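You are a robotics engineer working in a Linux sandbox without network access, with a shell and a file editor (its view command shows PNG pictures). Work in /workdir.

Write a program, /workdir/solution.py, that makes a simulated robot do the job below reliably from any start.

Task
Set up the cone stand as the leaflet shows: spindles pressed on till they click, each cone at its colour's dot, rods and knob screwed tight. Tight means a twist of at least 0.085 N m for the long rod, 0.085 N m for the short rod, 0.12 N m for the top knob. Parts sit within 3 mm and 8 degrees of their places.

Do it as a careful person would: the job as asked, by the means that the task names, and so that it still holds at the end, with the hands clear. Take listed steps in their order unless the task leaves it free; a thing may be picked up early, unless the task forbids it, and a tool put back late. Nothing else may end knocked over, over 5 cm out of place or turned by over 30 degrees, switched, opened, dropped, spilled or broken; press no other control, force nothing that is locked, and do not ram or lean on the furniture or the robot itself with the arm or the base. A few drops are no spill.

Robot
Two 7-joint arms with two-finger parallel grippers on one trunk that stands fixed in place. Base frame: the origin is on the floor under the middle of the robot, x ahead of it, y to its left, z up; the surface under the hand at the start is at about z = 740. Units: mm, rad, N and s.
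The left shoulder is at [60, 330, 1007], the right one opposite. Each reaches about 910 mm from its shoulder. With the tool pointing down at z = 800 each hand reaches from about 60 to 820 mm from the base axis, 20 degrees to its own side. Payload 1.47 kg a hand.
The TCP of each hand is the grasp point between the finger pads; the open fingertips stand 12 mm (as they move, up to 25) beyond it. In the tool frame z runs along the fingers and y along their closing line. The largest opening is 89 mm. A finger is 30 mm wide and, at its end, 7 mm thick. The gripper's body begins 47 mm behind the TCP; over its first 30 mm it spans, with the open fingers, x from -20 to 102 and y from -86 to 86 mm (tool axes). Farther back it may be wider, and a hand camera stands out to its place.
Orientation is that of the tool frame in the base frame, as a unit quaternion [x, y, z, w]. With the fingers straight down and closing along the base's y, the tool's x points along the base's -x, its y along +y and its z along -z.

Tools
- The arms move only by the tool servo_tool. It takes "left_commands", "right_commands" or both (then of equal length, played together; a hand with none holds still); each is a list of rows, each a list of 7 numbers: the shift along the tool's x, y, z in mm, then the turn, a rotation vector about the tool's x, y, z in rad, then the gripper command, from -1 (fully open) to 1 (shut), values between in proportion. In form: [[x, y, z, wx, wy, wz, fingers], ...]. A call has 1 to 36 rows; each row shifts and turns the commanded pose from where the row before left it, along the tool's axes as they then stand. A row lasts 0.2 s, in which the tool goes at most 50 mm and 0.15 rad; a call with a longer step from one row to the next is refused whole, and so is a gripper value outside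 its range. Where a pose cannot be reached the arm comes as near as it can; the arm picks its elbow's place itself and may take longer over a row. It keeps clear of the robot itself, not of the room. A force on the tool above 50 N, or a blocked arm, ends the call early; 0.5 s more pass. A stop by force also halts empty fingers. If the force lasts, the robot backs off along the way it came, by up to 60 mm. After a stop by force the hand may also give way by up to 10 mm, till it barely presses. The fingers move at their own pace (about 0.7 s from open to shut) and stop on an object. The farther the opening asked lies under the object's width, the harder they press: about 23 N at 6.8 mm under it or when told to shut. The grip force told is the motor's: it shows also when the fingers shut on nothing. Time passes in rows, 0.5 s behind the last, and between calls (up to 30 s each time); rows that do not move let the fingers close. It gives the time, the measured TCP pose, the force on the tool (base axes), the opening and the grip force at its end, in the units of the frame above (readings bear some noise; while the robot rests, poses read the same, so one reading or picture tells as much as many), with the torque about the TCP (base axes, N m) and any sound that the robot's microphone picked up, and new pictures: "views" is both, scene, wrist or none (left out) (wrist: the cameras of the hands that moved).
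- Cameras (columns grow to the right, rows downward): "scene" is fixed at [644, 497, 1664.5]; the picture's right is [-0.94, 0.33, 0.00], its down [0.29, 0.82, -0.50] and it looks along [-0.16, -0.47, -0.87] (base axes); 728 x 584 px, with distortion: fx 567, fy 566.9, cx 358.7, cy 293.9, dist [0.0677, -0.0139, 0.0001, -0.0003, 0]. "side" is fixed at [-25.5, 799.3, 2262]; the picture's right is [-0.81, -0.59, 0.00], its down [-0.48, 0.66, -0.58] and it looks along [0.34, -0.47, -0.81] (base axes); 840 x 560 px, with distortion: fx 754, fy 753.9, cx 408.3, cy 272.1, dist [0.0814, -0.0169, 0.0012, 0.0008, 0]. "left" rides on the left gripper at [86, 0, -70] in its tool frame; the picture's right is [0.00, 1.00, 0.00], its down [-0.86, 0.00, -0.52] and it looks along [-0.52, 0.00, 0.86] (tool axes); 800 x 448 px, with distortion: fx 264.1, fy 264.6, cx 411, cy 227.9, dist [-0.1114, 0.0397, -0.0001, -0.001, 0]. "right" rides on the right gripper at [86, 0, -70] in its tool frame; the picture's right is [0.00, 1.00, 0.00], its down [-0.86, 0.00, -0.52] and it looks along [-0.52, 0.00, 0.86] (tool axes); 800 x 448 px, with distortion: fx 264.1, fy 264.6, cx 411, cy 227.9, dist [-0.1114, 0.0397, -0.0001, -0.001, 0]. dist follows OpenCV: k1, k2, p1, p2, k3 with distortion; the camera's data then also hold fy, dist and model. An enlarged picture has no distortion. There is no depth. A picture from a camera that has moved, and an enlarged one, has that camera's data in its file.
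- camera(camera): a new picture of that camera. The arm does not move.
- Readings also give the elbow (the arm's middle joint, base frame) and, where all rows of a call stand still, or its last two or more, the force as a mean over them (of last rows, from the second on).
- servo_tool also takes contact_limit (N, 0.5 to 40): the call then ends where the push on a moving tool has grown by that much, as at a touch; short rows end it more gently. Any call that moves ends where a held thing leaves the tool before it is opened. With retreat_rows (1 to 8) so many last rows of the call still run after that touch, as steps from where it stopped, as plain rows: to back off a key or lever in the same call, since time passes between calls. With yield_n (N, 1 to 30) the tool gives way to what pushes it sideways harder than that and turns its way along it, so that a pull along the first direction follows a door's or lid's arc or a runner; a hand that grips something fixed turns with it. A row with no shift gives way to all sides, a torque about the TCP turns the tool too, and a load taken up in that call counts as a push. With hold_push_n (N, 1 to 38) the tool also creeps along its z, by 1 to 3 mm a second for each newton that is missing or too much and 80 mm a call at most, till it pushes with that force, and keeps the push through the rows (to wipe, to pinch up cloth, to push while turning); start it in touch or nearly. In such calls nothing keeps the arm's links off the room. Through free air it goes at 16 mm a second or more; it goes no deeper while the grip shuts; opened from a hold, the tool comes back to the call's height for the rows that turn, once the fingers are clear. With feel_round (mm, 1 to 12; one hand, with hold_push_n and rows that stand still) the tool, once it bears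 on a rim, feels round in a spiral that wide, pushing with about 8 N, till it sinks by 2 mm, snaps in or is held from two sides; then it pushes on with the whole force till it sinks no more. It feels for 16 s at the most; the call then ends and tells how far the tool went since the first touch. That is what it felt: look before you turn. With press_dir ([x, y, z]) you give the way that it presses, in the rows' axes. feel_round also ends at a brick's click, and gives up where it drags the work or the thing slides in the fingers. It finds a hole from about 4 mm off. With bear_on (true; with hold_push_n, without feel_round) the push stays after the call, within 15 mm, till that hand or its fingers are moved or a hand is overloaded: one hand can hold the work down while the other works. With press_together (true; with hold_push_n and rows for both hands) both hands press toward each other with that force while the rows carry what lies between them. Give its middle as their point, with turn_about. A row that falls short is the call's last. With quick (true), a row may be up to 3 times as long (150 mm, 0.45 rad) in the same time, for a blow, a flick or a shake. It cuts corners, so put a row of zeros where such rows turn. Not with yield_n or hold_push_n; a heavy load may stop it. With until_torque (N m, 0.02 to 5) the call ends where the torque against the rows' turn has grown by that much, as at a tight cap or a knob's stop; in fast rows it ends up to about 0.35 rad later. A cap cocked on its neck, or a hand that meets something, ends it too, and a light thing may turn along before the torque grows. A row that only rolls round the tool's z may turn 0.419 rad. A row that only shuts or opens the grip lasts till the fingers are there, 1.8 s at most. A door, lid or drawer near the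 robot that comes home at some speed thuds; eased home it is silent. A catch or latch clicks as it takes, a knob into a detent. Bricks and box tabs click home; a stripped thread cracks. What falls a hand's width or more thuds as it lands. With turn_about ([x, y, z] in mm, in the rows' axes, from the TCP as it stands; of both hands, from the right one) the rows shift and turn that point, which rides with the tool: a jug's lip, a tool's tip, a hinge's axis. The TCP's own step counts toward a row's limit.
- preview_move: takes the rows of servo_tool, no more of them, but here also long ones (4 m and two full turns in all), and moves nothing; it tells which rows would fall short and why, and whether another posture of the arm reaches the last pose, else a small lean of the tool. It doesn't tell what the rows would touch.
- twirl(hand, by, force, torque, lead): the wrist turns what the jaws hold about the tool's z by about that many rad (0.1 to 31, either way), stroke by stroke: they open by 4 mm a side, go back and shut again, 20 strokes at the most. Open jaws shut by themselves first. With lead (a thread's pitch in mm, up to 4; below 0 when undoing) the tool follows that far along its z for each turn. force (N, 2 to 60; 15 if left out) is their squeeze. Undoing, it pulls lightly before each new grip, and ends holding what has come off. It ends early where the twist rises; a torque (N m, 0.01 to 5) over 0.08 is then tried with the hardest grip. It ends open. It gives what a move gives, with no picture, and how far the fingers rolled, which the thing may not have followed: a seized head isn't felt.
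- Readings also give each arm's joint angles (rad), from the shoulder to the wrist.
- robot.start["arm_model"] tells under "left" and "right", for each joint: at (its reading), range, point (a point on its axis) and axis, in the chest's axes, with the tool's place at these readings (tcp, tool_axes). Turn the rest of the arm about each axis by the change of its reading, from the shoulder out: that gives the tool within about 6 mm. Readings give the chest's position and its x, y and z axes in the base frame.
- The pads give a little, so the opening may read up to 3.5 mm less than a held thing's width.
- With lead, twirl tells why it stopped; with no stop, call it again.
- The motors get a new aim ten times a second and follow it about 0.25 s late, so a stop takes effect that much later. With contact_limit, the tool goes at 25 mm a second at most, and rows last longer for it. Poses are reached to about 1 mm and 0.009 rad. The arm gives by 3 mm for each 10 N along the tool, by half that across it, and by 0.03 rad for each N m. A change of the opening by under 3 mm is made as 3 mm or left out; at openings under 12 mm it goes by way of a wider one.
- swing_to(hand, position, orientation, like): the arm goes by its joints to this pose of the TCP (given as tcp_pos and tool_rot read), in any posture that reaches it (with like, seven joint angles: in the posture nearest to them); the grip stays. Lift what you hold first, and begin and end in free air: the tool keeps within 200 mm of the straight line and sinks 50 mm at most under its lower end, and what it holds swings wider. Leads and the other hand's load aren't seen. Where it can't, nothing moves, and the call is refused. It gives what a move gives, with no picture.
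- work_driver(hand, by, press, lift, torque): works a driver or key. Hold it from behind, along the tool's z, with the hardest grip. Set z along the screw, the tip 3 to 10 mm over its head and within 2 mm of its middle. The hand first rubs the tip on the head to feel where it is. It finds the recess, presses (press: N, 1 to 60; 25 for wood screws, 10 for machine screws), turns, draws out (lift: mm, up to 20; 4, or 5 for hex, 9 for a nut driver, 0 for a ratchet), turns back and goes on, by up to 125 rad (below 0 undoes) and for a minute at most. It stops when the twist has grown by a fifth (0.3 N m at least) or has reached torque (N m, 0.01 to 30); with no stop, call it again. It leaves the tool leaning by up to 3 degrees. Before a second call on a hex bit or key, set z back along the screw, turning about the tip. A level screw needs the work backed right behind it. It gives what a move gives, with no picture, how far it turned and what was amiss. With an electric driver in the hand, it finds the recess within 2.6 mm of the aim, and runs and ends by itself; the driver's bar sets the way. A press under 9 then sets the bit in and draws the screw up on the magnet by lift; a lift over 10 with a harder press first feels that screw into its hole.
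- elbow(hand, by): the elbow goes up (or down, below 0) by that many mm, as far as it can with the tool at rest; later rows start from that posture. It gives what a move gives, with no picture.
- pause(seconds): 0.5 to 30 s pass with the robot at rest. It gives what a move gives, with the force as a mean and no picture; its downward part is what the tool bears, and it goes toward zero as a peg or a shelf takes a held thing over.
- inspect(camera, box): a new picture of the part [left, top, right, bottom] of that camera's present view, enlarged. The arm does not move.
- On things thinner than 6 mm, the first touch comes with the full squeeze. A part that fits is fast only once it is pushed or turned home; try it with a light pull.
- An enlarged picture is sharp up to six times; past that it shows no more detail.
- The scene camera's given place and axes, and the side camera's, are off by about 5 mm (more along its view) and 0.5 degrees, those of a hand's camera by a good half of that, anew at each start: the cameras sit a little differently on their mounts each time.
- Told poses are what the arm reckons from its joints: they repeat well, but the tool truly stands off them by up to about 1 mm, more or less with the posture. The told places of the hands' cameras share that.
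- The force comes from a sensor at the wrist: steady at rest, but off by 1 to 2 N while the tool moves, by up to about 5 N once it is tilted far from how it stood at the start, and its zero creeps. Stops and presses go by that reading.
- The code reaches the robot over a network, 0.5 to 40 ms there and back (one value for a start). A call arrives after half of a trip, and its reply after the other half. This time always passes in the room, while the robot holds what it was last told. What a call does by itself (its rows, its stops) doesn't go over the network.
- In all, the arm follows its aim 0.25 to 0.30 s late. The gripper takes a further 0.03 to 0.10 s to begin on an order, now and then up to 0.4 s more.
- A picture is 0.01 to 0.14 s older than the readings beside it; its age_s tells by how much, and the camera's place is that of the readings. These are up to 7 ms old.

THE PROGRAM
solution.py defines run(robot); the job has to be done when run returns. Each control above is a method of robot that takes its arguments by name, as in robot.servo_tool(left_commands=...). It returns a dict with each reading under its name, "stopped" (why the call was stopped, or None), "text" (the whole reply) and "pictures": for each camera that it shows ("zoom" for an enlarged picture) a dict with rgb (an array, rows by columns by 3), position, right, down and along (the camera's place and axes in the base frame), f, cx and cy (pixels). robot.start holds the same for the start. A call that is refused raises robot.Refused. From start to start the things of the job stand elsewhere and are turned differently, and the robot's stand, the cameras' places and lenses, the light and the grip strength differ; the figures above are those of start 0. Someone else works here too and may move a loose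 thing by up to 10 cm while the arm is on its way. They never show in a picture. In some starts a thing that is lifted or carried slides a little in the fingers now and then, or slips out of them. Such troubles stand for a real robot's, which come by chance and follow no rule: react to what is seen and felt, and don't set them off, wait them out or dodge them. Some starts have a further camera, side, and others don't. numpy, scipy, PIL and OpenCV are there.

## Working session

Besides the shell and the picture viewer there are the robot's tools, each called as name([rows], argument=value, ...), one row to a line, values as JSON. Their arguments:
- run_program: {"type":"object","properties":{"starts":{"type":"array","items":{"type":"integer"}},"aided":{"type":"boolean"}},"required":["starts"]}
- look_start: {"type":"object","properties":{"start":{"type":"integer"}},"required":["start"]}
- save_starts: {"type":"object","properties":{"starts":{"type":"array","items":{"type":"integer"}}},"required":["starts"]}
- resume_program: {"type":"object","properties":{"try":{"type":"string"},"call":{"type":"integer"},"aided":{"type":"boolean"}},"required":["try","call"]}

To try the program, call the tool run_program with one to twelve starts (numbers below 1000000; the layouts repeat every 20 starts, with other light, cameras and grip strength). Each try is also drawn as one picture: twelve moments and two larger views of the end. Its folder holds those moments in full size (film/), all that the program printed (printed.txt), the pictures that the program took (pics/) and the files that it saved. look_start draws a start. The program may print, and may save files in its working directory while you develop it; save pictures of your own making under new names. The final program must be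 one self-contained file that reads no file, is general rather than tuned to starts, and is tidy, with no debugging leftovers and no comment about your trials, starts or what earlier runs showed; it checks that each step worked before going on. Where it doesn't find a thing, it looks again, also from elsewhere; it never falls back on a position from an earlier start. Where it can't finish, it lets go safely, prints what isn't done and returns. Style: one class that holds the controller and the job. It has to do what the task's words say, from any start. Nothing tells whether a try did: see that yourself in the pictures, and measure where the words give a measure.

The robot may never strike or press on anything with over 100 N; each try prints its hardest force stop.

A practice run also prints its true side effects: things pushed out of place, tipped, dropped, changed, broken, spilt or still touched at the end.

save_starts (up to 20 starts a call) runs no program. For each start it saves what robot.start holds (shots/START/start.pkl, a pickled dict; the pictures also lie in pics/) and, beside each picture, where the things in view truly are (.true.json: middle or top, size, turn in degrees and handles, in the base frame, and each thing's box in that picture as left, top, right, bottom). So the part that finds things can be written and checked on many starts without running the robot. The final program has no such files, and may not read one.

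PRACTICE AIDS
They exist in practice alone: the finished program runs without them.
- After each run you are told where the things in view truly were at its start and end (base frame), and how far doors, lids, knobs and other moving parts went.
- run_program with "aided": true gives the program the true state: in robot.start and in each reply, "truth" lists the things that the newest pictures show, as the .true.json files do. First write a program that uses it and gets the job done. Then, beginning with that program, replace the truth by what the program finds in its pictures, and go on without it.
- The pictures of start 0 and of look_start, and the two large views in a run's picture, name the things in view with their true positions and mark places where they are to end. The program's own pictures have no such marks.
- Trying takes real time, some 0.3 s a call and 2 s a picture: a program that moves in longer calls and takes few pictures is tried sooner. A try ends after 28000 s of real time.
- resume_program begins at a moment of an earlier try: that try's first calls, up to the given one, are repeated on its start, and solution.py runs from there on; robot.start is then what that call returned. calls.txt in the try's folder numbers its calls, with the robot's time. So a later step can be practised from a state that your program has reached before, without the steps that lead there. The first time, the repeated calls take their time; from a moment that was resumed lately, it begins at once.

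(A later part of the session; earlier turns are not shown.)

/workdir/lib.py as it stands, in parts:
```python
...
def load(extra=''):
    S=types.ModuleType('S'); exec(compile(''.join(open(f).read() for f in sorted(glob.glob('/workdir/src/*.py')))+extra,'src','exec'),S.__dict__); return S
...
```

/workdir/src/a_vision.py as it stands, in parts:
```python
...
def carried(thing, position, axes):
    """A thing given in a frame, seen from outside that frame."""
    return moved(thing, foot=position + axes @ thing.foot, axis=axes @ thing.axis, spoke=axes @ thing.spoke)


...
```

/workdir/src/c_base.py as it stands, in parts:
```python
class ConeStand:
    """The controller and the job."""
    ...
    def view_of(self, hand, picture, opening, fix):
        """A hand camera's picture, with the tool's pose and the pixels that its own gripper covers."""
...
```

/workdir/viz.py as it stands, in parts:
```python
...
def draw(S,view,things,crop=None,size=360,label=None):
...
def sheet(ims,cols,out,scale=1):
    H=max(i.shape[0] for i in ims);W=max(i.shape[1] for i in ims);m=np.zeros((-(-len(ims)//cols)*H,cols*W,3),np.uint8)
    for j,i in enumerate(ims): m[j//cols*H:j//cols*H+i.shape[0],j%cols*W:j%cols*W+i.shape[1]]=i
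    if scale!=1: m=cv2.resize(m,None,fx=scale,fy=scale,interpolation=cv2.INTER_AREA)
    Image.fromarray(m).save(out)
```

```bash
                       partial(side_grasp, floor=floor, way=way, pitch=pitch, rock=rock, back=back, lift=lift))
                      for way, pitch, rock, back, lift in product((1, -1), (0, -0.25, 0.25), (0, -0.14, 0.14), (0, 6, 10), (0, 2.5, 4.5))]

        def cost(extra, style):
            grip = style(thing)
            if grip is None:
                return np.inf
            effort = max(strain(hand, grip.position, grip.axes), strain(hand, hover_over(thing, grip), grip.axes))
            return effort if effort == np.inf else extra + effort + squeeze(min(
                clearance(grip.position, grip.axes, opening, None, cloud) for opening in (grip.room, grip.width)))

        return min(((cost(*option), option[1]) for option in styles), key=lambda plan: plan[0])

    def plan_fetch(self, step):
        """Which hand takes which part, and how. A part that doesn't stand goes by way of the other hand."""
        things = [thing for thing in self.world.loose if (thing.kind, thing.colour) == (step.kind, step.colour)]
        if not things:
            self.world.mistaken.clear()
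            raise Mishap(f"no {step.name} is in sight")
        sample_part, plans, picks = part(step.kind, np.zeros(3)), [], {}
        for hand, lean in product(SIDES, np.arange(0, -31, -10) * DEG):
            grip = top_grasp(sample_part, 0, lean)
            may_fit = lean == 0 or step.kind in AT_CORNERS
            seating = self.plan_seating(hand, hold_of(sample_part, grip.position, grip.axes), step)[0] if may_fit else np.inf
            for number, thing in enumerate(things):
                stands = thing.axis[2] > 0.9
                picker, key = (hand, (hand, number, lean)) if stands else (OTHER[hand], (hand, number))
                if key not in picks:
                    picks[key] = self.plan_pick(picker, thing, lean)
                doubt = 30 * max(0, SURE[step.kind] - thing.score)
                plans.append(Record(cost=picks[key][0] + min(seating, 40) - 7 * lean + doubt + (not stands), hand=hand, picker=picker,
                                    thing=thing, style=picks[key][1], lean=lean, direct=seating < 40))
        plan = min(plans, key=lambda plan: plan.cost)
        if plan.cost == np.inf:
            raise Mishap(f"the {step.name} is out of reach")
        return plan

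    def plan_handover(self, giver, lean):
        """The giver's pose that offers its part, top end first, and a function that gives the other hand's grasp."""
        taker, hold = OTHER[giver], self.holds[giver]
        cloud, tips = self.obstacles(giver), GRIPS[hold.kind].cover + 3
        cloud = cloud[:-len(hand_surface(*self.pose(taker), 0))]
        options = []
        for height, rise in product((930, 1000, 1070), (45 * DEG, 20 * DEG, 0)):
            axis = np.array([0, SIDES[taker] * np.cos(rise), np.sin(rise)])
            thing = part(hold.kind, [430, 0, height] - axis * 10, axis)
            styles = [partial(top_grasp, spin=spin, lean=lean, tips=tips) for spin in SPINS[::3]]
            takes = [(strain(taker, grip.position, grip.axes), grip, style) for style in styles for grip in [style(thing)]]
            takes = [(effort + squeeze(clearance(grip.position, grip.axes, grip.room, None, cloud) - 16), grip, style)
                     for effort, grip, style in takes if effort < np.inf]
            for spin in SPINS[::3]:
                axes = frame_about(axis) @ turn(UP * spin) @ frame_about(hold.axis).T
                position = thing.foot - axes @ hold.foot
                effort = strain(giver, position, axes) + 4 * (axes[2, 2] + 1) + 4 * (1 - axis[2]) + (height - 930) / 200
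                if effort == np.inf or axes[2, 2] > 0.1 or axes[1, 2] * SIDES[giver] > -0.2:
                    continue
                effort += squeeze(clearance(position, axes, hold.width, hold, cloud) - 16)
                body = hand_surface(position, axes, hold.width + 16)
                options += [(effort + more + squeeze(clearance(grip.position, grip.axes, grip.room, None, body)),
                             (position, axes), style) for more, grip, style in takes]
        if not options:
            raise Mishap(f"the {hold.kind} can't be passed on")
        return min(options, key=lambda option: option[0])[1:]

    # ------------------------------------------------------------ taking and putting down

    def close_on(self, hand, thing, grip, away):
        """Goes in along a direction to a grasp, shuts the fingers and checks that they hold the part."""
        gap = (self.pose(hand)[0] - grip.position) @ away
        self.move_exactly(hand, grip.position + away * gap, grip.axes)
        if self.shift(hand, -away * gap, step=5, contact_limit=5)["stopped"]:
            if (self.pose(hand)[0] - grip.position) @ away > 3:
                self.shift(hand, away * gap)
                raise Mishap(f"the fingers met something beside the {thing.kind}")
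        pose = self.pose(hand)
        self.set_jaws(hand, grip.width - 4.5 if thing.kind == "pad" else 0)
        if not -3.5 < self.opening(hand) - grip.width < 3:
            self.set_jaws(hand, grip.room)
            self.shift(hand, away * gap)
            raise Mishap(f"the fingers missed the {thing.kind}")
        self.holds[hand] = moved(hold_of(thing, *pose), width=self.opening(hand))

    def sight_part(self, hand, thing, play):
        """A part's pose from close by; from a second place too where its height isn't sure."""
        views = [self.look_at(hand, thing)]
        if play:
            position, axes = self.pose(hand)
            cloud = self.obstacles(hand)
            places = [position + axes @ [0, y, -25] for y in (60, -60)]
            self.move(hand, max(places, key=lambda place: min(spare_reach(hand, place, axes),
                                                              clearance(place, axes, self.opening(hand), None, cloud))))
            views.append(self.look_at(hand, thing))
            self.move(hand, position)
        return settle(views, thing, play)

    def pick(self, hand, thing, style):
        grip = style(thing)
        self.park(OTHER[hand])
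        self.set_jaws(hand, grip.room)
        self.travel(hand, hover_over(thing, grip), grip.axes)
        seen = self.sight_part(hand, thing, height_play(self.world, thing))
        grip = style(seen)
        if seen.score < SURE[thing.kind] - 0.2 or seen.colour != thing.colour or grip is None:
            self.world.mistaken.append(thing)
            raise Mishap(f"the {thing.kind} isn't where it was")
        away = seen.axis if seen.axis[2] > 0.9 else UP
        self.close_on(hand, seen, grip, away)
        self.world.loose = [other for other in self.world.loose if other is not thing]
        self.shift(hand, away * 30, step=10)

    def hand_over(self, giver, lean):
        taker = OTHER[giver]
        pose, style = self.plan_handover(giver, lean)
        self.travel(giver, *pose)
        thing = self.in_hand(giver)
        grip = style(thing)
        self.set_jaws(taker, grip.room)
        self.travel(taker, grip.position + thing.axis * (SHAPES[thing.kind].length - GRIPS[thing.kind].tips + 35), grip.axes)
        seen = self.sight_part(taker, thing, 2.0)
        self.check_holds()
        self.close_on(taker, seen, style(seen), seen.axis)
        self.let_go(giver, self.opening(giver) + 16)
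        self.shift(giver, -70 * self.pose(giver)[1][:, 2])

    def put_down(self, hand):
        """Stands a held part on a free spot of the table or a tray, near the plate; lays it there if it's held by its foot."""
        world, hold = self.world, self.holds[hand]
        cloud = self.obstacles(hand)
        known = cv2.convexHull(np.float32(np.vstack([on_plate(world.plate, CORNERS * PLATE_HALF)]
                                                    + [rim_of(tray, 0, 9)[0] for tray in world.trays])[:, :2]))
        stands = hold.axis[2] < -0.8
        options = []
        for spot in world.plate.foot + grid(360, 20):
            spot[2] = floor_at(world, spot)
            nearest = np.linalg.norm((cloud - spot)[cloud[:, 2] < spot[2] + 120, :2], axis=1).min()
            if cv2.pointPolygonTest(known, tuple(map(float, spot[:2])), True) < 10 or nearest < (
                    RING_RADIUS if hold.kind == "ring" else 20 if stands else SHAPES[hold.kind].length) + 12:
                continue
            for spin in SPINS[::4]:
                axes = upright_pose(hold, spot, spin)[1] if stands else tool_down(spin)
                position = upright_pose(hold, spot, spin)[0] if stands else spot - UP * min((surface(hold) @ axes[2]).min(), -26)
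                cost = strain(hand, position + 30 * UP, axes) + np.linalg.norm(spot - [450, 0, spot[2]]) / 60 - min(nearest, 60) / 15
                options.append((cost, position, axes))
        options = sorted(options, key=lambda option: option[0])[:60]
        if not options:
            raise Mishap(f"there's no room to put the {hold.kind} down")
        _, position, axes = min(options, key=lambda o: o[0] + squeeze(clearance(o[1], o[2], hold.width + 16, None, cloud)))
        self.park(OTHER[hand])
        self.travel(hand, position + 30 * UP, axes)
        self.shift(hand, -36 * UP, step=3, contact_limit=4)
        world.loose.append(moved(self.in_hand(hand), score=1.0))
        self.let_go(hand, hold.width + 16)
        self.shift(hand, UP * 60, step=15)

    def fetch(self, step):
        """Gets a part into a hand that can fit it. Gives that hand."""
        for _ in range(3):
            plan = self.plan_fetch(step)
            self.pick(plan.picker, plan.thing, plan.style)
            if plan.picker != plan.hand:
                self.hand_over(plan.picker, plan.lean)
            if plan.direct:
                return plan.hand
            self.put_down(plan.hand)
        raise Mishap(f"no hand can bring the {step.name} to its place")

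    # ------------------------------------------------------------ fitting

    def sight_seat(self, hand, step):
        """Brings the held part near its seat. Gives the seat as this hand sees it, and the tool's spin."""
        fit = FITS[step.kind]
        for _ in range(3):
            self.park(OTHER[hand])
            cost, spin = self.plan_seating(hand, self.holds[hand], step)
            if cost == np.inf:
                break
            seat = self.seat_of(step)
            self.travel(hand, *sighting_pose(*upright_pose(self.holds[hand], seat, spin), entry_of(step.kind)))
            mate = part(fit.mate, seat + UP * (fit.mate_seat - fit.seat))
            mate.cover = [self.in_hand(hand)] + [thing for thing in parts_on(self.world.plate) if thing.kind != mate.kind
                                                 and np.linalg.norm((thing.foot - seat)[:2]) < 80]
            view = self.look_at(hand, mate, 12)
            seen = settle([view], best_fit([view], [mate], grid(6, 0.8), 0.8), 0)
            if seen.score > 0.45:
                return seat + (seen.foot - mate.foot) * [1, 1, 0], spin
            self.find_plate(OTHER[hand])
        raise Mishap(f"the place for the {step.name} isn't found")

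    def rise_over(self, hand, seat):
        return self.in_hand(hand).foot[2] - seat[2]

    def press_home(self, hand, seat):
        """Presses a spindle on till it clicks; feels round for the stud if it doesn't."""
        down = (-self.pose(hand)[1][2]).tolist()
        for options in ({"hold_push_n": 20}, {"hold_push_n": 24, "feel_round": 4}, {"hold_push_n": 32}):
            if "snap" in self.servo(hand, self.still(hand, 6), press_dir=down, **options)["text"]:
                return True
        return False

    def twist(self, hand):
        return -float(self.pose(hand)[1][:, 2] @ self.now[hand + "_ft_torque"])

    def screw_tight(self, hand, seat, twist):
        """Turns the held part stroke by stroke till it takes a twist; leaves the fingers open."""
        width = self.holds[hand].width
        self.holds[hand] = None
        for _ in range(16):
            rows = [[0, 0, 0, 0, 0, 0.4, 1.0]] * max(1, int((2.6 - self.roll(hand)) / 0.4))
            twists = []
            stopped = self.servo(hand, rows, hold_push_n=3, until_torque=0.06)["stopped"]
            while stopped and self.roll(hand) < 2.95 and max(twists, default=0) < twist and (len(twists) < 4 or max(twists[-2:]) > 0.035):
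                self.servo(hand, [[0, 0, 0, 0, 0, 0.06, 1.0]] + self.still(hand, 1))
                twists.append(self.twist(hand))
            height = self.pose(hand)[0][2] + 0.3
            self.set_jaws(hand, width + 10)
            if max(twists, default=0) >= twist:
                return True
            self.servo(hand, [[0, 0, 0, 0, 0, -0.4, self.jaws[hand]]] * int((self.roll(hand) + 2.9) / 0.4))
            axes = self.pose(hand)[1]
            self.move_exactly(hand, np.r_[seat[:2], height], swing(axes[:, 2], -UP) @ axes)
            self.set_jaws(hand, 0)
            if abs(self.opening(hand) - width) > 3:
                break
        self.set_jaws(hand, width + 10)
        return False

    def seat_part(self, hand, step):
        """Lowers the held part onto its seat, and presses or screws it home. Gives the seat."""
        fit, entry = FITS[step.kind], entry_of(step.kind)
        for attempt in range(4):
            seat, spin = self.sight_seat(hand, step)
            position, axes = upright_pose(self.holds[hand], seat, spin)
            self.move_exactly(hand, position + UP * (entry + 14), axes)
            self.shift(hand, -UP * (entry + 17), step=3, contact_limit=4)
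            if step.kind == "spindle":
                if self.press_home(hand, seat):
                    return seat
            else:
                enough = entry - 2 if fit.twist else 2.5
                if self.rise_over(hand, seat) > enough:
                    self.servo(hand, self.still(hand, 3), hold_push_n=8, feel_round=4, press_dir=(-axes[2]).tolist())
                if self.rise_over(hand, seat) <= enough:
                    if fit.twist and not self.screw_tight(hand, seat, fit.twist):
                        raise Mishap(f"the {step.name} didn't screw tight")
                    return seat
            self.move(hand, position + UP * (entry + 20), axes, step=10)
        raise Mishap(f"the {step.name} won't go on")

    def fit(self, step):
        """Fetches one part, fits it, and checks from above that it sits where it should."""
        hand = self.fetch(step)
        seat = self.seat_part(hand, step)
        grip = GRIPS[step.kind]
        self.let_go(hand, grip.room)
        self.shift(hand, UP * (SHAPES[step.kind].length - grip.tips + 20), step=12)
        placed = part(step.kind, seat, colour=step.colour)
        placed.cover = [thing for thing in parts_on(self.world.plate) if thing.kind != "pad" and 20 < np.linalg.norm((thing.foot - seat)[:2]) < 80]
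        seen = settle([self.look_at(hand, placed)], placed, 0)
        if seen.score < SURE[step.kind] - 0.25 or np.linalg.norm((seen.foot - seat)[:2]) > 2.2:
            raise Mishap(f"the {step.name} doesn't sit right")
        self.world.plate.parts += (step,)

    def recover(self):
        """Empties the hands and takes a fresh look at everything."""
        for hand in SIDES:
            if self.holds[hand]:
                self.put_down(hand)
        self.find_plate("right")
        self.survey()

    # ------------------------------------------------------------ the job

    def list_steps(self, colours):
        """The parts in the leaflet's order, each at its place on the plate; the farthest corners come first."""
        corners = sorted(zip(CORNERS, colours), key=lambda corner: -on_plate(self.world.plate, corner[0]) @ [1, -0.3, 0])
        for kind, fit in FITS.items():
            for corner, colour in corners if kind in AT_CORNERS else [(np.zeros(3), None)]:
                name = f"{kind} for the {colour} corner" if colour else kind
                self.steps.append(part(kind, corner * STUD_OFFSET + UP * fit.seat, name=name, colour=colour if kind == "cone" else None))
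        front = sum(corner for corner, colour in corners if colour in ("yellow", "red"))
        self.steps[-2].spoke = turn(UP * 3 * DEG) @ unit(front)

    def work(self):
        self.find_plate("left")
        self.list_steps(self.dot_colours(self.calibrate("left") + self.calibrate("right")))
        self.survey()
        mishaps = 0
        while self.steps:
            try:
                if mishaps:
                    self.recover()
                self.fit(self.steps[0])
                self.steps.pop(0)
                mishaps = 0
            except Mishap as mishap:
                print(f"Trouble: {mishap}.")
                mishaps += 1
                if mishaps > 3:
                    raise

    def run(self):
        try:
            self.work()
        except Mishap:
            print("Not done:", ", ".join(step.name for step in self.steps) or "anything")
        for hand in SIDES:
            self.park(hand)


def run(robot):
    ConeStand(robot).run()
E
python3 - <<'E'
s=open('/workdir/src/b_arm.py').read()
s=s.replace('''def hold_of(''','''def hover_over(thing, grip):
    """The place above a grasp from which the fingertips clear the part and the camera sees it well."""
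    return grip.position + UP * (surface(thing)[:, 2].max() + 62 - grip.position[2])


def hold_of(''')
open('/workdir/src/b_arm.py','w').write(s)
s=open('/workdir/src/c_base.py').read()
s=s.replace('''self.view_of(hand, self.call("inspect", camera=hand, box=box)["pictures"]["zoom"], self.opening(hand))''','''self.view_of(hand, self.call("inspect", camera=hand, box=box)["pictures"]["zoom"], self.opening(hand), self.fix[hand])''')
s=s.replace("def view_of(self, hand, picture, opening):","def view_of(self, hand, picture, opening, fix):").replace("make_view(picture, self.fix[hand])","make_view(picture, fix)")
open('/workdir/src/c_base.py','w').write(s)
s=open('/workdir/src/d_job.py').read()
s=s.replace("return self.view_of(hand, picture, self.opening(hand))","return self.view_of(hand, picture, self.opening(hand), self.fix[hand])")
open('/workdir/src/d_job.py','w').write(s)
E
cat > devtail.py <<'E'


import pickle,time,zlib,traceback,sys,os
np.set_printoptions(precision=2,suppress=True,linewidth=200)
_settle=settle
class Dev(ConeStand):
    def __init__(s,robot):
        s.n=0; s.f=open('log.txt','w'); s.views=0; os.makedirs('v',exist_ok=True); os.makedirs('st',exist_ok=True); s.truth=None; s.t0=time.time()
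        if 'dist' not in robot.start.get('pictures',{}).get('left',{}) or robot.start['clock']>0:
            s.robot=robot; s.__dict__.update(pickle.load(open(RESUME,'rb'))); s.now=dict(robot.start); s.resumed=True
        else: super().__init__(robot); s.resumed=False
        global settle
        def logged(views,thing,play):
            r=_settle(views,thing,play)
            if len(views)<3 and hasattr(views[0],'id'):
                s.log('  settle',thing.kind,[v.id for v in views],'play',play,'d',r.foot-thing.foot,'axis',r.axis,'score %.2f'%r.score,r.colour or '')
                pickle.dump(([v.id for v in views],thing,r,play),open(f'v/fit{views[-1].id:03d}.pkl','wb'))
            return r
        settle=logged
    def log(s,*a): print(*a,file=s.f,flush=True)
    def call(s,tool,**k):
        t=time.time()
        try: r=super().call(tool,**k)
        except s.robot.Refused as e: s.log('REFUSED',tool,str(e)[:200]); raise
        s.n+=1
        if 'truth' in r and tool in('inspect','camera'): s.truth=r['truth']
        for h in [h for h in SIDES if h+'_commands' in k or k.get('hand')==h]:
            ex=[l[:110] for l in r['text'].split('\n') if l and not l.startswith(('left_','right_','clock','chest')) and 'joints allow' not in l]
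            opt={a:b for a,b in k.items() if a in('contact_limit','hold_push_n','feel_round','until_torque')}
            s.log(s.n,tool[:5],h[0],r[h+'_tcp_pos'],'F',r[h+'_ft_force'],'Tz',r[h+'_ft_torque'][2],'o',r[h+'_opening'],'j7',r[h+'_joint angles'][6],'t',r['clock'],*opt.items(),*ex)
        return r
    def view_of(s,hand,picture,opening,fix):
        v=super().view_of(hand,picture,opening,fix); s.views+=1; v.id=s.views
        pic=dict(picture); pic['rgb']=cv2.imencode('.png',picture['rgb'])[1]
        pickle.dump((hand,pic,opening,fix,s.white[hand],s.holds[hand],s.truth,s.n),open(f'v/{v.id:03d}.pkl','wb'))
        hold=s.holds[hand]
        if hold and s.truth:
            th=carried(hold,v.position,v.axes); T=[e for e in s.truth if hold.kind in e['name'].split()[-1] and np.linalg.norm(middle(th)-e['centre'])<40]
            for e in T: s.log('  HOLD',v.id,hold.kind,'true-believed (tool)',v.axes.T@(e['centre']-middle(th)),'tilt',e['tilt'],round(angle(th.axis,UP)/DEG))
        return v
    def snapshot(s):
        pickle.dump({k:getattr(s,k) for k in 'lens fix white jaws aim holds world steps n views'.split()},open(f'st/{s.n}.pkl','wb'))
    def fit(s,step):
        s.snapshot(); s.log('=====',s.n,step.name,'real %.0f'%(time.time()-s.t0)); super().fit(step)
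    def plan_fetch(s,step):
        p=super().plan_fetch(step); s.log('  plan',p.picker,p.hand,p.thing.foot,p.thing.axis,'cost %.1f'%p.cost,{k:round(float(v),2) for k,v in p.style.keywords.items()},'lean',round(p.lean/DEG),p.direct); return p
    def survey(s):
        s.log('===== survey',s.n); super().survey(); s.log('  plate',s.world.plate.foot,s.world.plate.yaw,'trays',len(s.world.trays),'walls',len(s.world.walls))
        for t in s.world.loose: s.log('   ',t.kind,t.colour or '',t.foot,t.axis,'%.2f'%t.score)
    def recover(s): s.snapshot(); s.log('===== recover',s.n); super().recover()
    def rise_over(s,h,seat): r=super().rise_over(h,seat); s.log('  rise %.1f'%r, 'xy',(s.in_hand(h).foot-seat)[:2]); return r
    def work(s):
        if not s.resumed: return super().work()
        s.find_plate_,s.survey_=s.find_plate,s.survey
        def once(*a): del s.find_plate
        def once2(*a): del s.survey
        s.find_plate=once; s.survey=once2; s.calibrate=lambda h:[]; s.list_steps=lambda c:None
        super().work()
_init=Mishap.__init__
def run(robot):
    d=Dev(robot)
    Mishap.__init__=lambda e,*a:(d.log('!!!!! MISHAP',d.n,*a),_init(e,*a))[1]
    try: d.run()
    except Exception: print(traceback.format_exc()[-700:])
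    print('calls',d.n,'views',d.views,'real %.0f'%(time.time()-d.t0))
E
cat > mk.sh <<'E'
#!/bin/bash
# mk.sh dev [resume-state]  |  mk.sh final
cd /workdir
if [ "$1" = final ]; then cat src/*.py > solution.py; else cat src/*.py devtail.py > solution.py; echo "RESUME='/workdir/$2'" >> solution.py; [ -n "$3" ] && cat $3 >> solution.py; fi
python3 -m py_compile solution.py && python3 -c "import solution"
E
./mk.sh dev; wc solution.py
```

```text
 1588 10002 82921 solution.py
```

run_program(starts=[1,0], aided=true)

```text
start 1: the program ran to its end; ended at 495 s after 393 calls; force stops 0; side effects: none; picture: runs/018_start1/film.png
truly, at the start (base frame, mm): cone stand base middle [504.0, -31.0, 752.0], turned -93.0 degrees; cone pad middle [354.0, 370.0, 750.0], turned -90.0 degrees; cone holder middle [446.0, 389.0, 763.0], turned -126.0 degrees; yellow thread cone middle [534.0, -363.0, 793.0], turned -82.0 degrees; cone pad middle [354.0, 292.0, 750.0], turned -90.0 degrees; cone holder middle [598.0, 275.0, 757.0], turned -140.0 degrees; red thread cone middle [514.0, -209.0, 793.0], turned -82.0 degrees; cone pad middle [336.0, 207.0, 750.0], turned 85.0 degrees; cone holder middle [611.0, 187.0, 757.0], turned 45.0 degrees; green thread cone middle [545.0, -441.0, 793.0], turned -82.0 degrees; cone pad middle [354.0, 136.0, 750.0], turned -90.0 degrees; cone holder middle [445.0, 153.0, 763.0], turned 100.0 degrees; blue thread cone middle [524.0, -286.0, 793.0], turned -82.0 degrees; thread guide ring middle [395.0, -413.0, 755.0], turned -82.0 degrees; cone spindle middle [521.0, 375.0, 752.0], turned 1.0 degrees; cone spindle middle [492.0, 322.0, 752.0], turned 109.0 degrees
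truly, at the end (base frame, mm): cone stand base middle [504.0, -31.0, 752.0], turned -93.0 degrees; cone pad middle [354.0, 370.0, 750.0], turned -90.0 degrees; cone holder middle [446.0, 389.0, 763.0], turned -126.0 degrees; yellow thread cone middle [534.0, -363.0, 793.0], turned -82.0 degrees; cone pad middle [354.0, 292.0, 750.0], turned -90.0 degrees; cone holder middle [598.0, 275.0, 757.0], turned -140.0 degrees; red thread cone middle [514.0, -209.0, 793.0], turned -82.0 degrees; cone pad middle [336.0, 207.0, 750.0], turned 85.0 degrees; cone holder middle [611.0, 187.0, 757.0], turned 45.0 degrees; green thread cone middle [545.0, -441.0, 793.0], turned -82.0 degrees; cone pad middle [354.0, 136.0, 750.0], turned -90.0 degrees; cone holder middle [445.0, 153.0, 763.0], turned 100.0 degrees; blue thread cone middle [524.0, -286.0, 793.0], turned -82.0 degrees; thread guide ring middle [395.0, -413.0, 755.0], turned -82.0 degrees; cone spindle middle [521.0, 375.0, 752.0], turned 1.0 degrees; cone spindle middle [555.0, 15.0, 783.0], turned 105.0 degrees
Trouble: the spindle isn't where it was.
Trouble: the spindle isn't where it was.
Trouble: no spindle for the red corner is in sight.
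Trouble: the spindle isn't where it was.
Not done: spindle for the red corner, spindle for the yellow corner, pad for the blue corner, pad for the green corner, pad for the red corner, pad for the yellow corner, holder for the blue corner, holder for the green corner, holder for the red corner, holder for the yellow corner, long rod, short rod, cone for the blue corner, cone for the green corner, cone for the red corner, cone for the yellow corner, ring, knob
calls 393 views 110 real 306

start 0: the program ran to its end; ended at 1138 s after 847 calls; force stops 0; side effects: none; picture: runs/018_start0/film.png
truly, at the start (base frame, mm): cone stand base middle [599.0, -34.0, 752.0], turned -95.0 degrees; cone pad middle [455.0, 362.0, 750.0], turned -90.0 degrees; cone holder middle [546.0, 343.0, 763.0], turned -60.0 degrees; yellow thread cone middle [594.0, -368.0, 793.0], turned -83.0 degrees; cone pad middle [455.0, 284.0, 750.0], turned -90.0 degrees; cone holder middle [527.0, 237.0, 763.0], turned 81.0 degrees; red thread cone middle [702.0, -190.0, 787.0], turned 34.0 degrees; cone pad middle [455.0, 206.0, 750.0], turned -90.0 degrees; cone holder middle [716.0, 301.0, 757.0], turned -12.0 degrees; green thread cone middle [614.0, -452.0, 793.0], turned 95.0 degrees; cone pad middle [455.0, 128.0, 750.0], turned -90.0 degrees; cone holder middle [562.0, 114.0, 763.0], turned 15.0 degrees; blue thread cone middle [819.0, -307.0, 787.0], turned 77.0 degrees; thread guide ring middle [454.0, -416.0, 755.0], turned -83.0 degrees; cone spindle middle [605.0, 362.0, 775.0], turned -90.0 degrees; cone spindle middle [635.0, 233.0, 753.0], turned -164.0 degrees
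truly, at the end (base frame, mm): cone stand base middle [598.0, -34.0, 752.0], turned -94.0 degrees; cone pad middle [553.0, 18.0, 758.0], turned 151.0 degrees; cone holder middle [652.0, 11.0, 783.0], turned -100.0 degrees; yellow thread cone middle [594.0, -368.0, 793.0], turned -83.0 degrees; cone pad middle [545.0, -79.0, 758.0], turned -121.0 degrees; cone holder middle [644.0, -86.0, 783.0], turned 52.0 degrees; red thread cone middle [702.0, -190.0, 787.0], turned 34.0 degrees; cone pad middle [643.0, -86.0, 758.0], turned -60.0 degrees; cone holder middle [553.0, 19.0, 783.0], turned -77.0 degrees; green thread cone middle [614.0, -452.0, 793.0], turned 95.0 degrees; cone pad middle [651.0, 11.0, 758.0], turned -107.0 degrees; cone holder middle [546.0, -79.0, 783.0], turned -5.0 degrees; blue thread cone middle [819.0, -307.0, 787.0], turned 77.0 degrees; thread guide ring middle [454.0, -416.0, 755.0], turned -83.0 degrees; cone spindle middle [651.0, 11.0, 783.0], turned -129.0 degrees; cone spindle middle [553.0, 19.0, 783.0], turned 95.0 degrees
Trouble: the pad isn't where it was.
Trouble: the short rod doesn't sit right.
Trouble: no short rod is in sight.
Trouble: no short rod is in sight.
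Trouble: no short rod is in sight.
Not done: short rod, cone for the blue corner, cone for the green corner, cone for the red corner, cone for the yellow corner, ring, knob
calls 847 views 158 real 739
```

```bash
cd /workdir && for s in 1 0; do grep -E "=====|settle|plan|MISHAP|REFUSED|HOLD|rise|snap" runs/018_start$s/log.txt | cut -c1-170 | head -$((s==1?42:112)); echo; done
```

```text
===== survey 43
===== 92 spindle for the blue corner real 68
  plan left right [412.72 224.12 755.75] [ 0.95  0.29 -0.1 ] cost 1.1 {'floor': 746.37, 'way': 1.0, 'pitch': 0.0, 'rock': 0.0, 'back': 0.0, 'lift': 0.0} lean 0 True
  settle spindle [42, 43] play 0.7 d [ 1.05 -3.26 -1.48] axis [ 0.94  0.34 -0.07] score 0.56 
  settle spindle [44, 45] play 2.0 d [-2.78 -0.62  0.89] axis [ 0.08 -0.71  0.7 ] score 0.66 
  settle stud [46] play 0 d [-0.13  0.13  0.  ] axis [-0.  0.  1.] score 0.72 
137 servo r [551.4, -82.4, 808.3] F [-4.1, -2.2, 15.8] Tz 0.0 o 7.5 j7 0.007 t 173.0 ('hold_push_n', 20) heard: snap
  settle spindle [47] play 0 d [ 0.07 -0.2   0.01] axis [-0. -0.  1.] score 0.76 
===== 140 spindle for the green corner real 105
  plan left right [473.93 300.25 754.69] [ 0.73  0.68 -0.05] cost 1.1 {'floor': 746.37, 'way': 1.0, 'pitch': 0.0, 'rock': 0.0, 'back': 0.0, 'lift': 0.0} lean 0 True
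  settle spindle [48, 49] play 0.7 d [-2.18  2.01 -1.16] axis [ 0.76  0.64 -0.06] score 0.57 
  settle spindle [50, 51] play 2.0 d [-4.33  0.24  0.84] axis [ 0.08 -0.72  0.69] score 0.66 
  HOLD 52 spindle true-believed (tool) [ 2.6  -0.79 -0.62] tilt 3 0
  settle stud [52] play 0 d [-0.1   0.31  0.  ] axis [ 0. -0.  1.] score 0.69 
190 servo r [559.8, 17.6, 792.5] F [-2.3, -1.9, 15.5] Tz 0.0 o 7.5 j7 0.099 t 237.8 ('hold_push_n', 32) heard: snap
  settle spindle [53] play 0 d [-0.22  0.14  0.02] axis [-0. -0.  1.] score 0.79 
===== 193 spindle for the red corner real 143
  plan left right [510.67 400.62 754.65] [ 0.43 -0.9  -0.06] cost 3.5 {'floor': 746.37, 'way': 1.0, 'pitch': 0.0, 'rock': 0.0, 'back': 0.0, 'lift': 4.5} lean 0 True
  settle spindle [54, 55] play 0.7 d [-0.3  -0.97 -0.73] axis [ 0.38 -0.92 -0.06] score 0.70 
!!!!! MISHAP 205 the spindle isn't where it was
===== recover 205
===== survey 212
===== 261 spindle for the red corner real 194
  plan left right [647.4  137.96 749.21] [-0.98 -0.19 -0.09] cost 6.0 {'floor': 740.37, 'way': 1.0, 'pitch': -0.25, 'rock': 0.0, 'back': 0.0, 'lift': 0.0} lean 0 True
  settle spindle [73, 74] play 0.7 d [-0.15 -2.09 -3.29] axis [-0.99 -0.16 -0.01] score 0.64 
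!!!!! MISHAP 274 the spindle isn't where it was
===== recover 274
===== survey 282
===== 331 spindle for the red corner real 250
!!!!! MISHAP 331 no spindle for the red corner is in sight
===== recover 331
===== survey 333
===== 382 spindle for the red corner real 296
  plan left right [510.83 400.66 757.13] [ 0.4  -0.9  -0.15] cost 3.5 {'floor': 746.37, 'way': 1.0, 'pitch': 0.0, 'rock': 0.0, 'back': 0.0, 'lift': 4.5} lean 0 True
  settle spindle [109, 110] play 0.7 d [-0.72 -1.23 -2.97] axis [ 0.39 -0.92 -0.08] score 0.70 
!!!!! MISHAP 391 the spindle isn't where it was

===== survey 41
===== 90 spindle for the blue corner real 68
  plan left left [604.92 206.68 744.95] [0. 0. 1.] cost 1.2 {'spin': 2.97, 'lean': -0.17} lean -10 True
  settle spindle [42] play 0.0 d [ 0.1  -0.36 -0.01] axis [0. 0. 1.] score 0.69 
  settle stud [43] play 0 d [-0.18 -0.34  0.  ] axis [-0.  0.  1.] score 0.68 
113 servo l [642.3, -85.0, 809.0] F [-7.8, 5.2, 19.2] Tz -0.01 o 7.5 j7 -0.159 t 147.7 ('hold_push_n', 20) heard: snap
  settle spindle [44] play 0 d [ 0.46  0.23 -0.01] axis [-0. -0.  1.] score 0.75 
===== 116 spindle for the green corner real 89
  plan left left [604.36 363.39 745.02] [-0.  0.  1.] cost 0.0 {'spin': 3.14, 'lean': 0.0} lean 0 True
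  settle spindle [45] play 0.0 d [ 0.99 -0.94 -0.  ] axis [-0. -0.  1.] score 0.78 
  HOLD 46 spindle true-believed (tool) [-0.45  0.29 -1.61] tilt 0 0
  settle stud [46] play 0 d [ 0.08 -0.26  0.  ] axis [0. 0. 1.] score 0.65 
140 servo l [654.0, 9.1, 804.3] F [-3.0, 1.1, 13.6] Tz -0.01 o 8.1 j7 -0.19 t 178.0 ('hold_push_n', 20) heard: snap
  settle spindle [47] play 0 d [ 0.32 -0.41 -0.01] axis [-0. -0.  1.] score 0.80 
===== 143 spindle for the red corner real 105
  plan left right [601.83 130.09 748.22] [0.99 0.12 0.08] cost 1.5 {'floor': 745.02, 'way': 1.0, 'pitch': 0.0, 'rock': 0.0, 'back': 0.0, 'lift': 0.0} lean 0 True
  settle spindle [48, 49] play 3.0 d [-3.03  2.28  2.67] axis [1.   0.09 0.  ] score 0.68 
  settle spindle [50, 51] play 2.0 d [-0.33  1.36  2.47] axis [-0.02 -0.71  0.7 ] score 0.72 
  settle stud [52] play 0 d [0.33 0.62 0.  ] axis [ 0. -0.  1.] score 0.73 
187 servo r [550.9, -76.5, 791.1] F [-5.8, -5.2, 26.5] Tz 0.02 o 7.5 j7 0.042 t 250.7 ('hold_push_n', 32) heard: snap
  settle spindle [53] play 0 d [ 0.23 -0.27  0.01] axis [-0. -0.  1.] score 0.78 
===== 190 spindle for the yellow corner real 148
  plan left right [663.34 242.4  754.08] [-0.95 -0.29 -0.15] cost 8.4 {'floor': 739.02, 'way': -1.0, 'pitch': 0.25, 'rock': 0.14, 'back': 10.0, 'lift': 0.0} lean 0 True
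  settle spindle [54, 55] play 3.0 d [-0.16 -1.98  0.9 ] axis [-0.95 -0.28 -0.12] score 0.81 
  settle spindle [56, 57] play 2.0 d [ 0.01 -0.67  1.69] axis [ 0.02 -0.7   0.71] score 0.81 
  HOLD 58 spindle true-believed (tool) [-0.01 -0.01  0.03] tilt 0 0
  settle stud [58] play 0 d [0.07 0.13 0.  ] axis [-0. -0.  1.] score 0.75 
239 servo r [555.4, 19.4, 807.2] F [-4.3, -2.6, 15.1] Tz 0.03 o 8.1 j7 -0.08 t 310.6 ('hold_push_n', 20) heard: snap
  settle spindle [59] play 0 d [-0.25  0.06  0.01] axis [-0. -0.  1.] score 0.83 
===== 242 pad for the blue corner real 180
  plan right right [455.42 206.47 744.78] [-0.  0.  1.] cost 0.7 {'spin': 3.14, 'lean': 0.0} lean 0 True
  settle pad [60] play 0.0 d [-0.65 -0.47 -0.01] axis [-0.  0.  1.] score 0.94 
  HOLD 61 pad true-believed (tool) [-0.37 -0.68 -1.22] tilt 0 0
  settle spindle [61] play 0 d [ 0.36  0.41 -0.  ] axis [ 0. -0.  1.] score 0.83 
  rise 0.7 xy [-0.52  0.59]
  rise 0.7 xy [-0.52  0.59]
  settle pad [62] play 0 d [-0.25  0.2  -0.05] axis [-0. -0.  1.] score 0.90 
===== 266 pad for the green corner real 200
  plan right right [455.37 128.09 745.  ] [0. 0. 1.] cost 3.4 {'spin': 4.01, 'lean': -0.17} lean -10 True
  settle pad [63] play 0.0 d [ 0.09 -0.88 -0.04] axis [-0. -0.  1.] score 0.94 
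  HOLD 64 pad true-believed (tool) [ 1.1  -0.17 -2.2 ] tilt 1 0
  settle spindle [64] play 0 d [0.11 0.04 0.  ] axis [-0.  0.  1.] score 0.81 
  rise 9.9 xy [-0.16 -0.07]
  rise -0.8 xy [-0.61  0.5 ]
  settle pad [65] play 0 d [-0.51  0.16 -0.04] axis [-0. -0.  1.] score 0.91 
===== 294 pad for the red corner real 222
  plan left left [455.08 284.77 744.79] [-0.  0.  1.] cost 1.8 {'spin': 2.62, 'lean': -0.17} lean -10 True
  settle pad [66] play 0.0 d [ 3.14 -4.58  0.  ] axis [-0.  0.  1.] score 0.19 
!!!!! MISHAP 304 the pad isn't where it was
===== recover 304
===== survey 311
===== 360 pad for the red corner real 266
  plan left left [474.87 241.59 744.81] [-0.  0.  1.] cost 0.2 {'spin': 2.97, 'lean': 0.0} lean 0 True
  settle pad [84] play 0.0 d [-0.37 -0.39 -0.05] axis [-0.  0.  1.] score 0.93 
  HOLD 85 pad true-believed (tool) [-0.48 -0.19 -1.41] tilt 0 0
  settle spindle [85] play 0 d [-0.27  0.5  -0.01] axis [ 0. -0.  1.] score 0.81 
  rise -0.3 xy [-0.11 -0.62]
  rise -0.3 xy [-0.11 -0.62]
  settle pad [86] play 0 d [-0.32 -1.08 -0.08] axis [-0.  0.  1.] score 0.90 
===== 386 pad for the yellow corner real 288
  plan left left [454.51 362.54 744.79] [-0.  0.  1.] cost 3.2 {'spin': 4.71, 'lean': 0.0} lean 0 True
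  settle pad [87] play 0.0 d [ 0.33 -0.35 -0.02] axis [-0.  0.  1.] score 0.92 
  HOLD 88 pad true-believed (tool) [-0.47 -0.31 -2.49] tilt 0 0
  settle spindle [88] play 0 d [ 0.03  0.33 -0.01] axis [-0. -0.  1.] score 0.84 
  rise -0.7 xy [ 0.23 -0.27]
  rise -0.7 xy [ 0.23 -0.27]
  settle pad [89] play 0 d [-0.12 -0.65 -0.06] axis [-0.  0.  1.] score 0.90 
===== 411 holder for the blue corner real 307
  plan left left [527.49 238.   744.88] [0. 0. 1.] cost 1.2 {'spin': 2.97, 'lean': -0.17} lean -10 True
  settle holder [90] play 0.0 d [-0.21  1.2   0.01] axis [0. 0. 1.] score 0.88 
  HOLD 91 holder true-believed (tool) [ 0.07  0.2  -2.02] tilt 1 0
  settle spindle [91] play 0 d [-0.16 -0.04  0.  ] axis [-0. -0.  1.] score 0.96 
  rise -0.1 xy [0.6  0.18]
  rise -0.1 xy [0.6  0.18]
  settle holder [92] play 0 d [ 0.14 -0.24  0.  ] axis [ 0. -0.  1.] score 0.78 
===== 436 holder for the green corner real 325
  plan left left [545.57 343.69 744.96] [-0. -0.  1.] cost 0.0 {'spin': 3.14, 'lean': 0.0} lean 0 True
  settle holder [93] play 0.0 d [-0.01 -0.4  -0.01] axis [ 0. -0.  1.] score 0.83 
  HOLD 94 holder true-believed (tool) [ 0.22 -0.57 -0.71] tilt 1 0
  settle spindle [94] play 0 d [-0.06  0.25 -0.  ] axis [-0. -0.  1.] score 0.95 
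  rise 0.8 xy [0.19 0.29]
  rise 0.8 xy [0.19 0.29]
  settle holder [95] play 0 d [-0.03  0.05  0.01] axis [-0. -0.  1.] score 0.76 
===== 461 holder for the red corner real 342
  plan left left [563.27 114.73 744.95] [0. 0. 1.] cost 0.0 {'spin': 2.79, 'lean': 0.0} lean 0 True
  settle holder [96] play 0.0 d [-1.45 -0.34 -0.01] axis [ 0. -0.  1.] score 0.86 
  HOLD 97 holder true-believed (tool) [-0.45 -0.39 -1.89] tilt 0 0
  settle spindle [97] play 0 d [ 0.35 -0.   -0.01] axis [-0. -0.  1.] score 0.95 
  rise 0.0 xy [0.09 0.07]
  rise 0.0 xy [0.09 0.07]
  settle holder [98] play 0 d [ 0.11 -0.14  0.01] axis [ 0. -0.  1.] score 0.77 
===== 482 holder for the yellow corner real 357
  plan left left [716.28 301.1  738.96] [ 0. -0.  1.] cost 1.3 {'spin': 3.84, 'lean': -0.17} lean -10 True
  settle holder [99] play 0.0 d [-0.41  0.62  0.01] axis [ 0. -0.  1.] score 0.87 
  HOLD 100 holder true-believed (tool) [-0.54  0.1  -1.4 ] tilt 1 0
  settle spindle [100] play 0 d [ 0.27 -0.37 -0.  ] axis [-0. -0.  1.] score 0.94 
  rise 24.5 xy [-0.53  0.32]
  rise -0.1 xy [-1.14  0.63]
  settle holder [101] play 0 d [-1.    0.36 -0.01] axis [ 0. -0.  1.] score 0.76 
===== 515 long rod real 404
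  plan left left [ 472.25 -227.36  745.01] [-0.  0.  1.] cost 1.7 {'spin': 2.27, 'lean': 0.0} lean 0 True
  settle long rod [102] play 0.0 d [-0.23 -0.76 -0.01] axis [-0. -0.  1.] score 0.77 
  settle centre stud [103] play 0 d [-0.01 -0.13 -0.  ] axis [ 0. -0.  1.] score 0.79 
  rise 6.1 xy [0.45 0.28]
  rise 6.1 xy [0.45 0.28]
  settle long rod [104] play 0 d [ 0.18  0.65 -0.03] axis [ 0. -0.  1.] score 0.76 
===== 597 short rod real 487
  plan left left [ 392.59 -237.06  744.99] [-0. -0.  1.] cost 0.0 {'spin': 2.09, 'lean': 0.0} lean 0 True
  settle short rod [105] play 0.0 d [-1.06 -0.26 -0.01] axis [-0. -0.  1.] score 0.90 
  settle long rod [106] play 0 d [-0.07  0.34  0.  ] axis [-0. -0.  1.] score 0.79 
  rise 10.4 xy [ 0.49 -0.1 ]
  rise 6.3 xy [-0.66 -2.28]
```

```bash
cd /workdir && sed -n '/===== 597/,/===== recover/p' runs/018_start0/log.txt | cut -c1-210 | tail -n +12 | awk 'NR<26 || NR>58'; cat > vw.py <<'E'
"""vw.py run id... : logged views with their fits"""
import lib,viz,sys,pickle,os,cv2,numpy as np
S=lib.load()
def view(run,i):
    hand,pic,opening,fix,white,hold,truth,n=pickle.load(open(f'/workdir/runs/{run}/v/{i:03d}.pkl','rb')); pic['rgb']=cv2.imdecode(pic['rgb'],1)
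    c=S.ConeStand.__new__(S.ConeStand); c.white={hand:white}; v=c.view_of(hand,pic,opening,fix); v.hold,v.truth,v.hand,v.opening,v.n=hold,truth,hand,opening,n; return v
def fit(run,i):
    for j in (i,i+1):
        f=f'/workdir/runs/{run}/v/fit{j:03d}.pkl'
        if os.path.exists(f):
            r=pickle.load(open(f,'rb'))
            if i in r[0]: return r
if __name__=='__main__':
    ims=[]
    for a in sys.argv[1:]:
        if not a.isdigit(): run=a; continue
        v=view(run,int(a)); r=fit(run,int(a)); T=([r[2]] if r else [])+([S.carried(v.hold,v.position,v.axes)] if v.hold else [])
        ims.append(viz.draw(S,v,T,label=a))
    viz.sheet(ims,2 if len(ims)<5 else 3,'pics/a.png',1 if len(ims)<3 else .8 if len(ims)<5 else .62)
E
python3 vw.py 018_start0 103 106 107 018_start1 50 51 52
```

```text
607 servo l [390.7, -237.2, 838.4] F [-0.7, -0.6, -0.3] Tz -0.01 o 18.0 j7 0.009 t 807.6
608 swing l [390.2, -237.9, 842.2] F [-0.5, -0.4, -0.4] Tz -0.01 o 18.0 j7 0.009 t 808.5
609 swing l [452.3, -165.0, 875.6] F [-0.6, 0.0, -0.4] Tz 0.0 o 18.0 j7 0.065 t 809.5
610 swing l [512.9, -92.9, 909.1] F [-0.8, -0.8, -0.3] Tz -0.01 o 18.0 j7 0.033 t 810.4
611 swing l [575.5, -20.4, 943.4] F [-0.7, -0.6, -0.7] Tz 0.0 o 18.0 j7 0.077 t 811.4
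  settle long rod [106] play 0 d [-0.07  0.34  0.  ] axis [-0. -0.  1.] score 0.79 
613 servo l [600.4, -30.6, 934.1] F [-1.0, -0.5, -1.0] Tz -0.01 o 18.0 j7 0.065 t 812.4
614 servo l [599.7, -31.8, 935.2] F [-0.6, -0.4, -0.7] Tz 0.0 o 18.0 j7 0.075 t 813.1
615 servo l [599.7, -32.1, 935.7] F [-0.6, -0.7, -0.5] Tz 0.0 o 18.0 j7 0.072 t 813.9
616 servo l [600.0, -31.9, 921.4] F [-0.4, -0.5, 0.7] Tz 0.0 o 18.0 j7 0.073 t 815.9 ('contact_limit', 4) stopped in row 7 (left hand): the force on the tool changed by as much as was asked; the commanded pose 
  rise 10.4 xy [ 0.49 -0.1 ]
617 servo l [597.7, -33.5, 917.3] F [0.5, -0.9, 0.4] Tz -0.01 o 18.0 j7 0.073 t 825.2 ('hold_push_n', 8) ('feel_round', 4) the left tool went since the first touch: [-2.0, -1.5, -4.1] stopped in row 3 (left han
  rise 6.3 xy [-0.66 -2.28]
618 servo l [598.1, -33.5, 916.9] F [1.4, -1.1, 3.0] Tz 0.02 o 18.0 j7 -2.178 t 828.2 ('hold_push_n', 3) ('until_torque', 0.06)
619 servo l [597.3, -33.0, 914.8] F [-0.4, -0.3, 0.1] Tz 0.0 o 27.5 j7 -2.178 t 829.1
620 servo l [598.1, -33.3, 914.9] F [-0.5, -0.3, 0.0] Tz 0.0 o 27.5 j7 2.346 t 832.0
621 servo l [599.7, -32.2, 917.7] F [-0.7, -0.3, 0.0] Tz -0.01 o 27.5 j7 2.34 t 832.9
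622 servo l [600.7, -31.8, 917.4] F [-0.7, -0.4, 0.1] Tz 0.0 o 27.5 j7 2.342 t 833.6
623 servo l [600.6, -31.8, 917.2] F [-0.6, -0.2, 0.0] Tz -0.01 o 27.5 j7 2.335 t 834.4
624 servo l [598.9, -32.4, 917.2] F [-4.3, -0.3, 0.9] Tz -0.01 o 18.0 j7 2.335 t 835.3
625 servo l [597.9, -33.8, 916.4] F [-5.5, -2.3, 2.7] Tz 0.0 o 18.0 j7 -2.168 t 839.5 ('hold_push_n', 3) ('until_torque', 0.06)
626 servo l [597.8, -33.8, 916.3] F [-0.6, -0.4, 0.1] Tz -0.01 o 27.5 j7 -2.173 t 840.9
627 servo l [600.0, -32.0, 914.3] F [-0.6, -0.3, 0.0] Tz -0.01 o 27.5 j7 2.354 t 843.8
628 servo l [600.1, -31.5, 917.5] F [-0.8, -0.4, 0.4] Tz 0.0 o 27.5 j7 2.36 t 844.6
629 servo l [600.1, -31.4, 917.3] F [-0.5, -0.5, 0.1] Tz -0.01 o 27.5 j7 2.358 t 845.4
663 servo l [600.1, -31.2, 912.9] F [-0.4, -0.3, 0.2] Tz -0.01 o 27.5 j7 2.379 t 904.9
664 servo l [600.5, -32.0, 914.1] F [-0.4, -0.3, 0.0] Tz -0.01 o 27.5 j7 2.389 t 905.6
665 servo l [600.5, -32.0, 914.3] F [-0.5, -0.3, 0.0] Tz -0.01 o 27.5 j7 2.386 t 906.3
666 servo l [598.7, -32.7, 914.3] F [-3.0, -0.2, 1.0] Tz -0.01 o 17.7 j7 2.386 t 907.3
667 servo l [597.9, -33.7, 913.5] F [-3.3, -2.9, 2.3] Tz 0.01 o 17.7 j7 -2.133 t 911.5 ('hold_push_n', 3) ('until_torque', 0.06)
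668 servo l [599.6, -31.8, 911.9] F [-0.5, -0.4, 0.1] Tz -0.01 o 27.5 j7 -2.126 t 912.4
669 servo l [599.6, -31.7, 912.4] F [-0.6, 0.5, 0.7] Tz -0.01 o 27.5 j7 2.389 t 915.4
670 servo l [599.4, -31.7, 911.8] F [-0.6, -0.5, 0.2] Tz -0.01 o 27.5 j7 2.388 t 916.1
671 servo l [601.0, -31.5, 914.5] F [-0.3, -0.4, 0.2] Tz -0.01 o 27.5 j7 2.389 t 916.8
672 servo l [599.9, -32.1, 913.3] F [-0.5, -0.3, 0.3] Tz 0.0 o 27.5 j7 2.391 t 917.6
673 servo l [598.8, -32.7, 913.3] F [-3.3, -0.4, 0.6] Tz -0.01 o 18.0 j7 2.393 t 918.5
674 servo l [600.1, -32.9, 913.4] F [-0.1, -0.9, 0.2] Tz -0.07 o 17.7 j7 0.99 t 920.2 ('hold_push_n', 3) ('until_torque', 0.06) stopped in row 5 (left hand): the torque grew by the amount asked; the commanded p
675 servo l [600.1, -32.9, 913.4] F [-0.4, -1.0, 0.4] Tz 0.08 o 17.7 j7 0.937 t 921.1
676 servo l [600.1, -33.0, 913.3] F [-0.3, -0.6, 0.1] Tz 0.11 o 17.7 j7 0.883 t 922.0
677 servo l [600.1, -33.2, 913.3] F [-0.2, -0.7, 0.0] Tz 0.05 o 17.7 j7 0.827 t 923.0
678 servo l [600.0, -33.2, 913.3] F [1.6, -1.7, 0.3] Tz 0.12 o 17.7 j7 0.768 t 923.9
679 servo l [600.2, -33.3, 913.3] F [0.0, -1.0, 0.4] Tz 0.08 o 17.7 j7 0.712 t 924.8
680 servo l [600.1, -33.4, 913.3] F [0.1, -0.8, 0.0] Tz 0.13 o 17.7 j7 0.656 t 925.8
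681 servo l [600.0, -33.4, 913.3] F [-0.4, -0.3, 0.1] Tz -0.01 o 27.5 j7 0.656 t 926.7
682 servo l [600.1, -33.4, 913.3] F [-0.6, -0.3, 0.2] Tz -0.01 o 35.7 j7 0.656 t 927.6
683 servo l [599.8, -33.1, 983.5] F [-0.5, -0.4, 0.1] Tz -0.01 o 35.7 j7 0.653 t 929.4
  settle short rod [107] play 0 d [-1.26 -1.91 -0.02] axis [ 0. -0.  1.] score 0.95 
!!!!! MISHAP 684 the short rod doesn't sit right
===== recover 684
```

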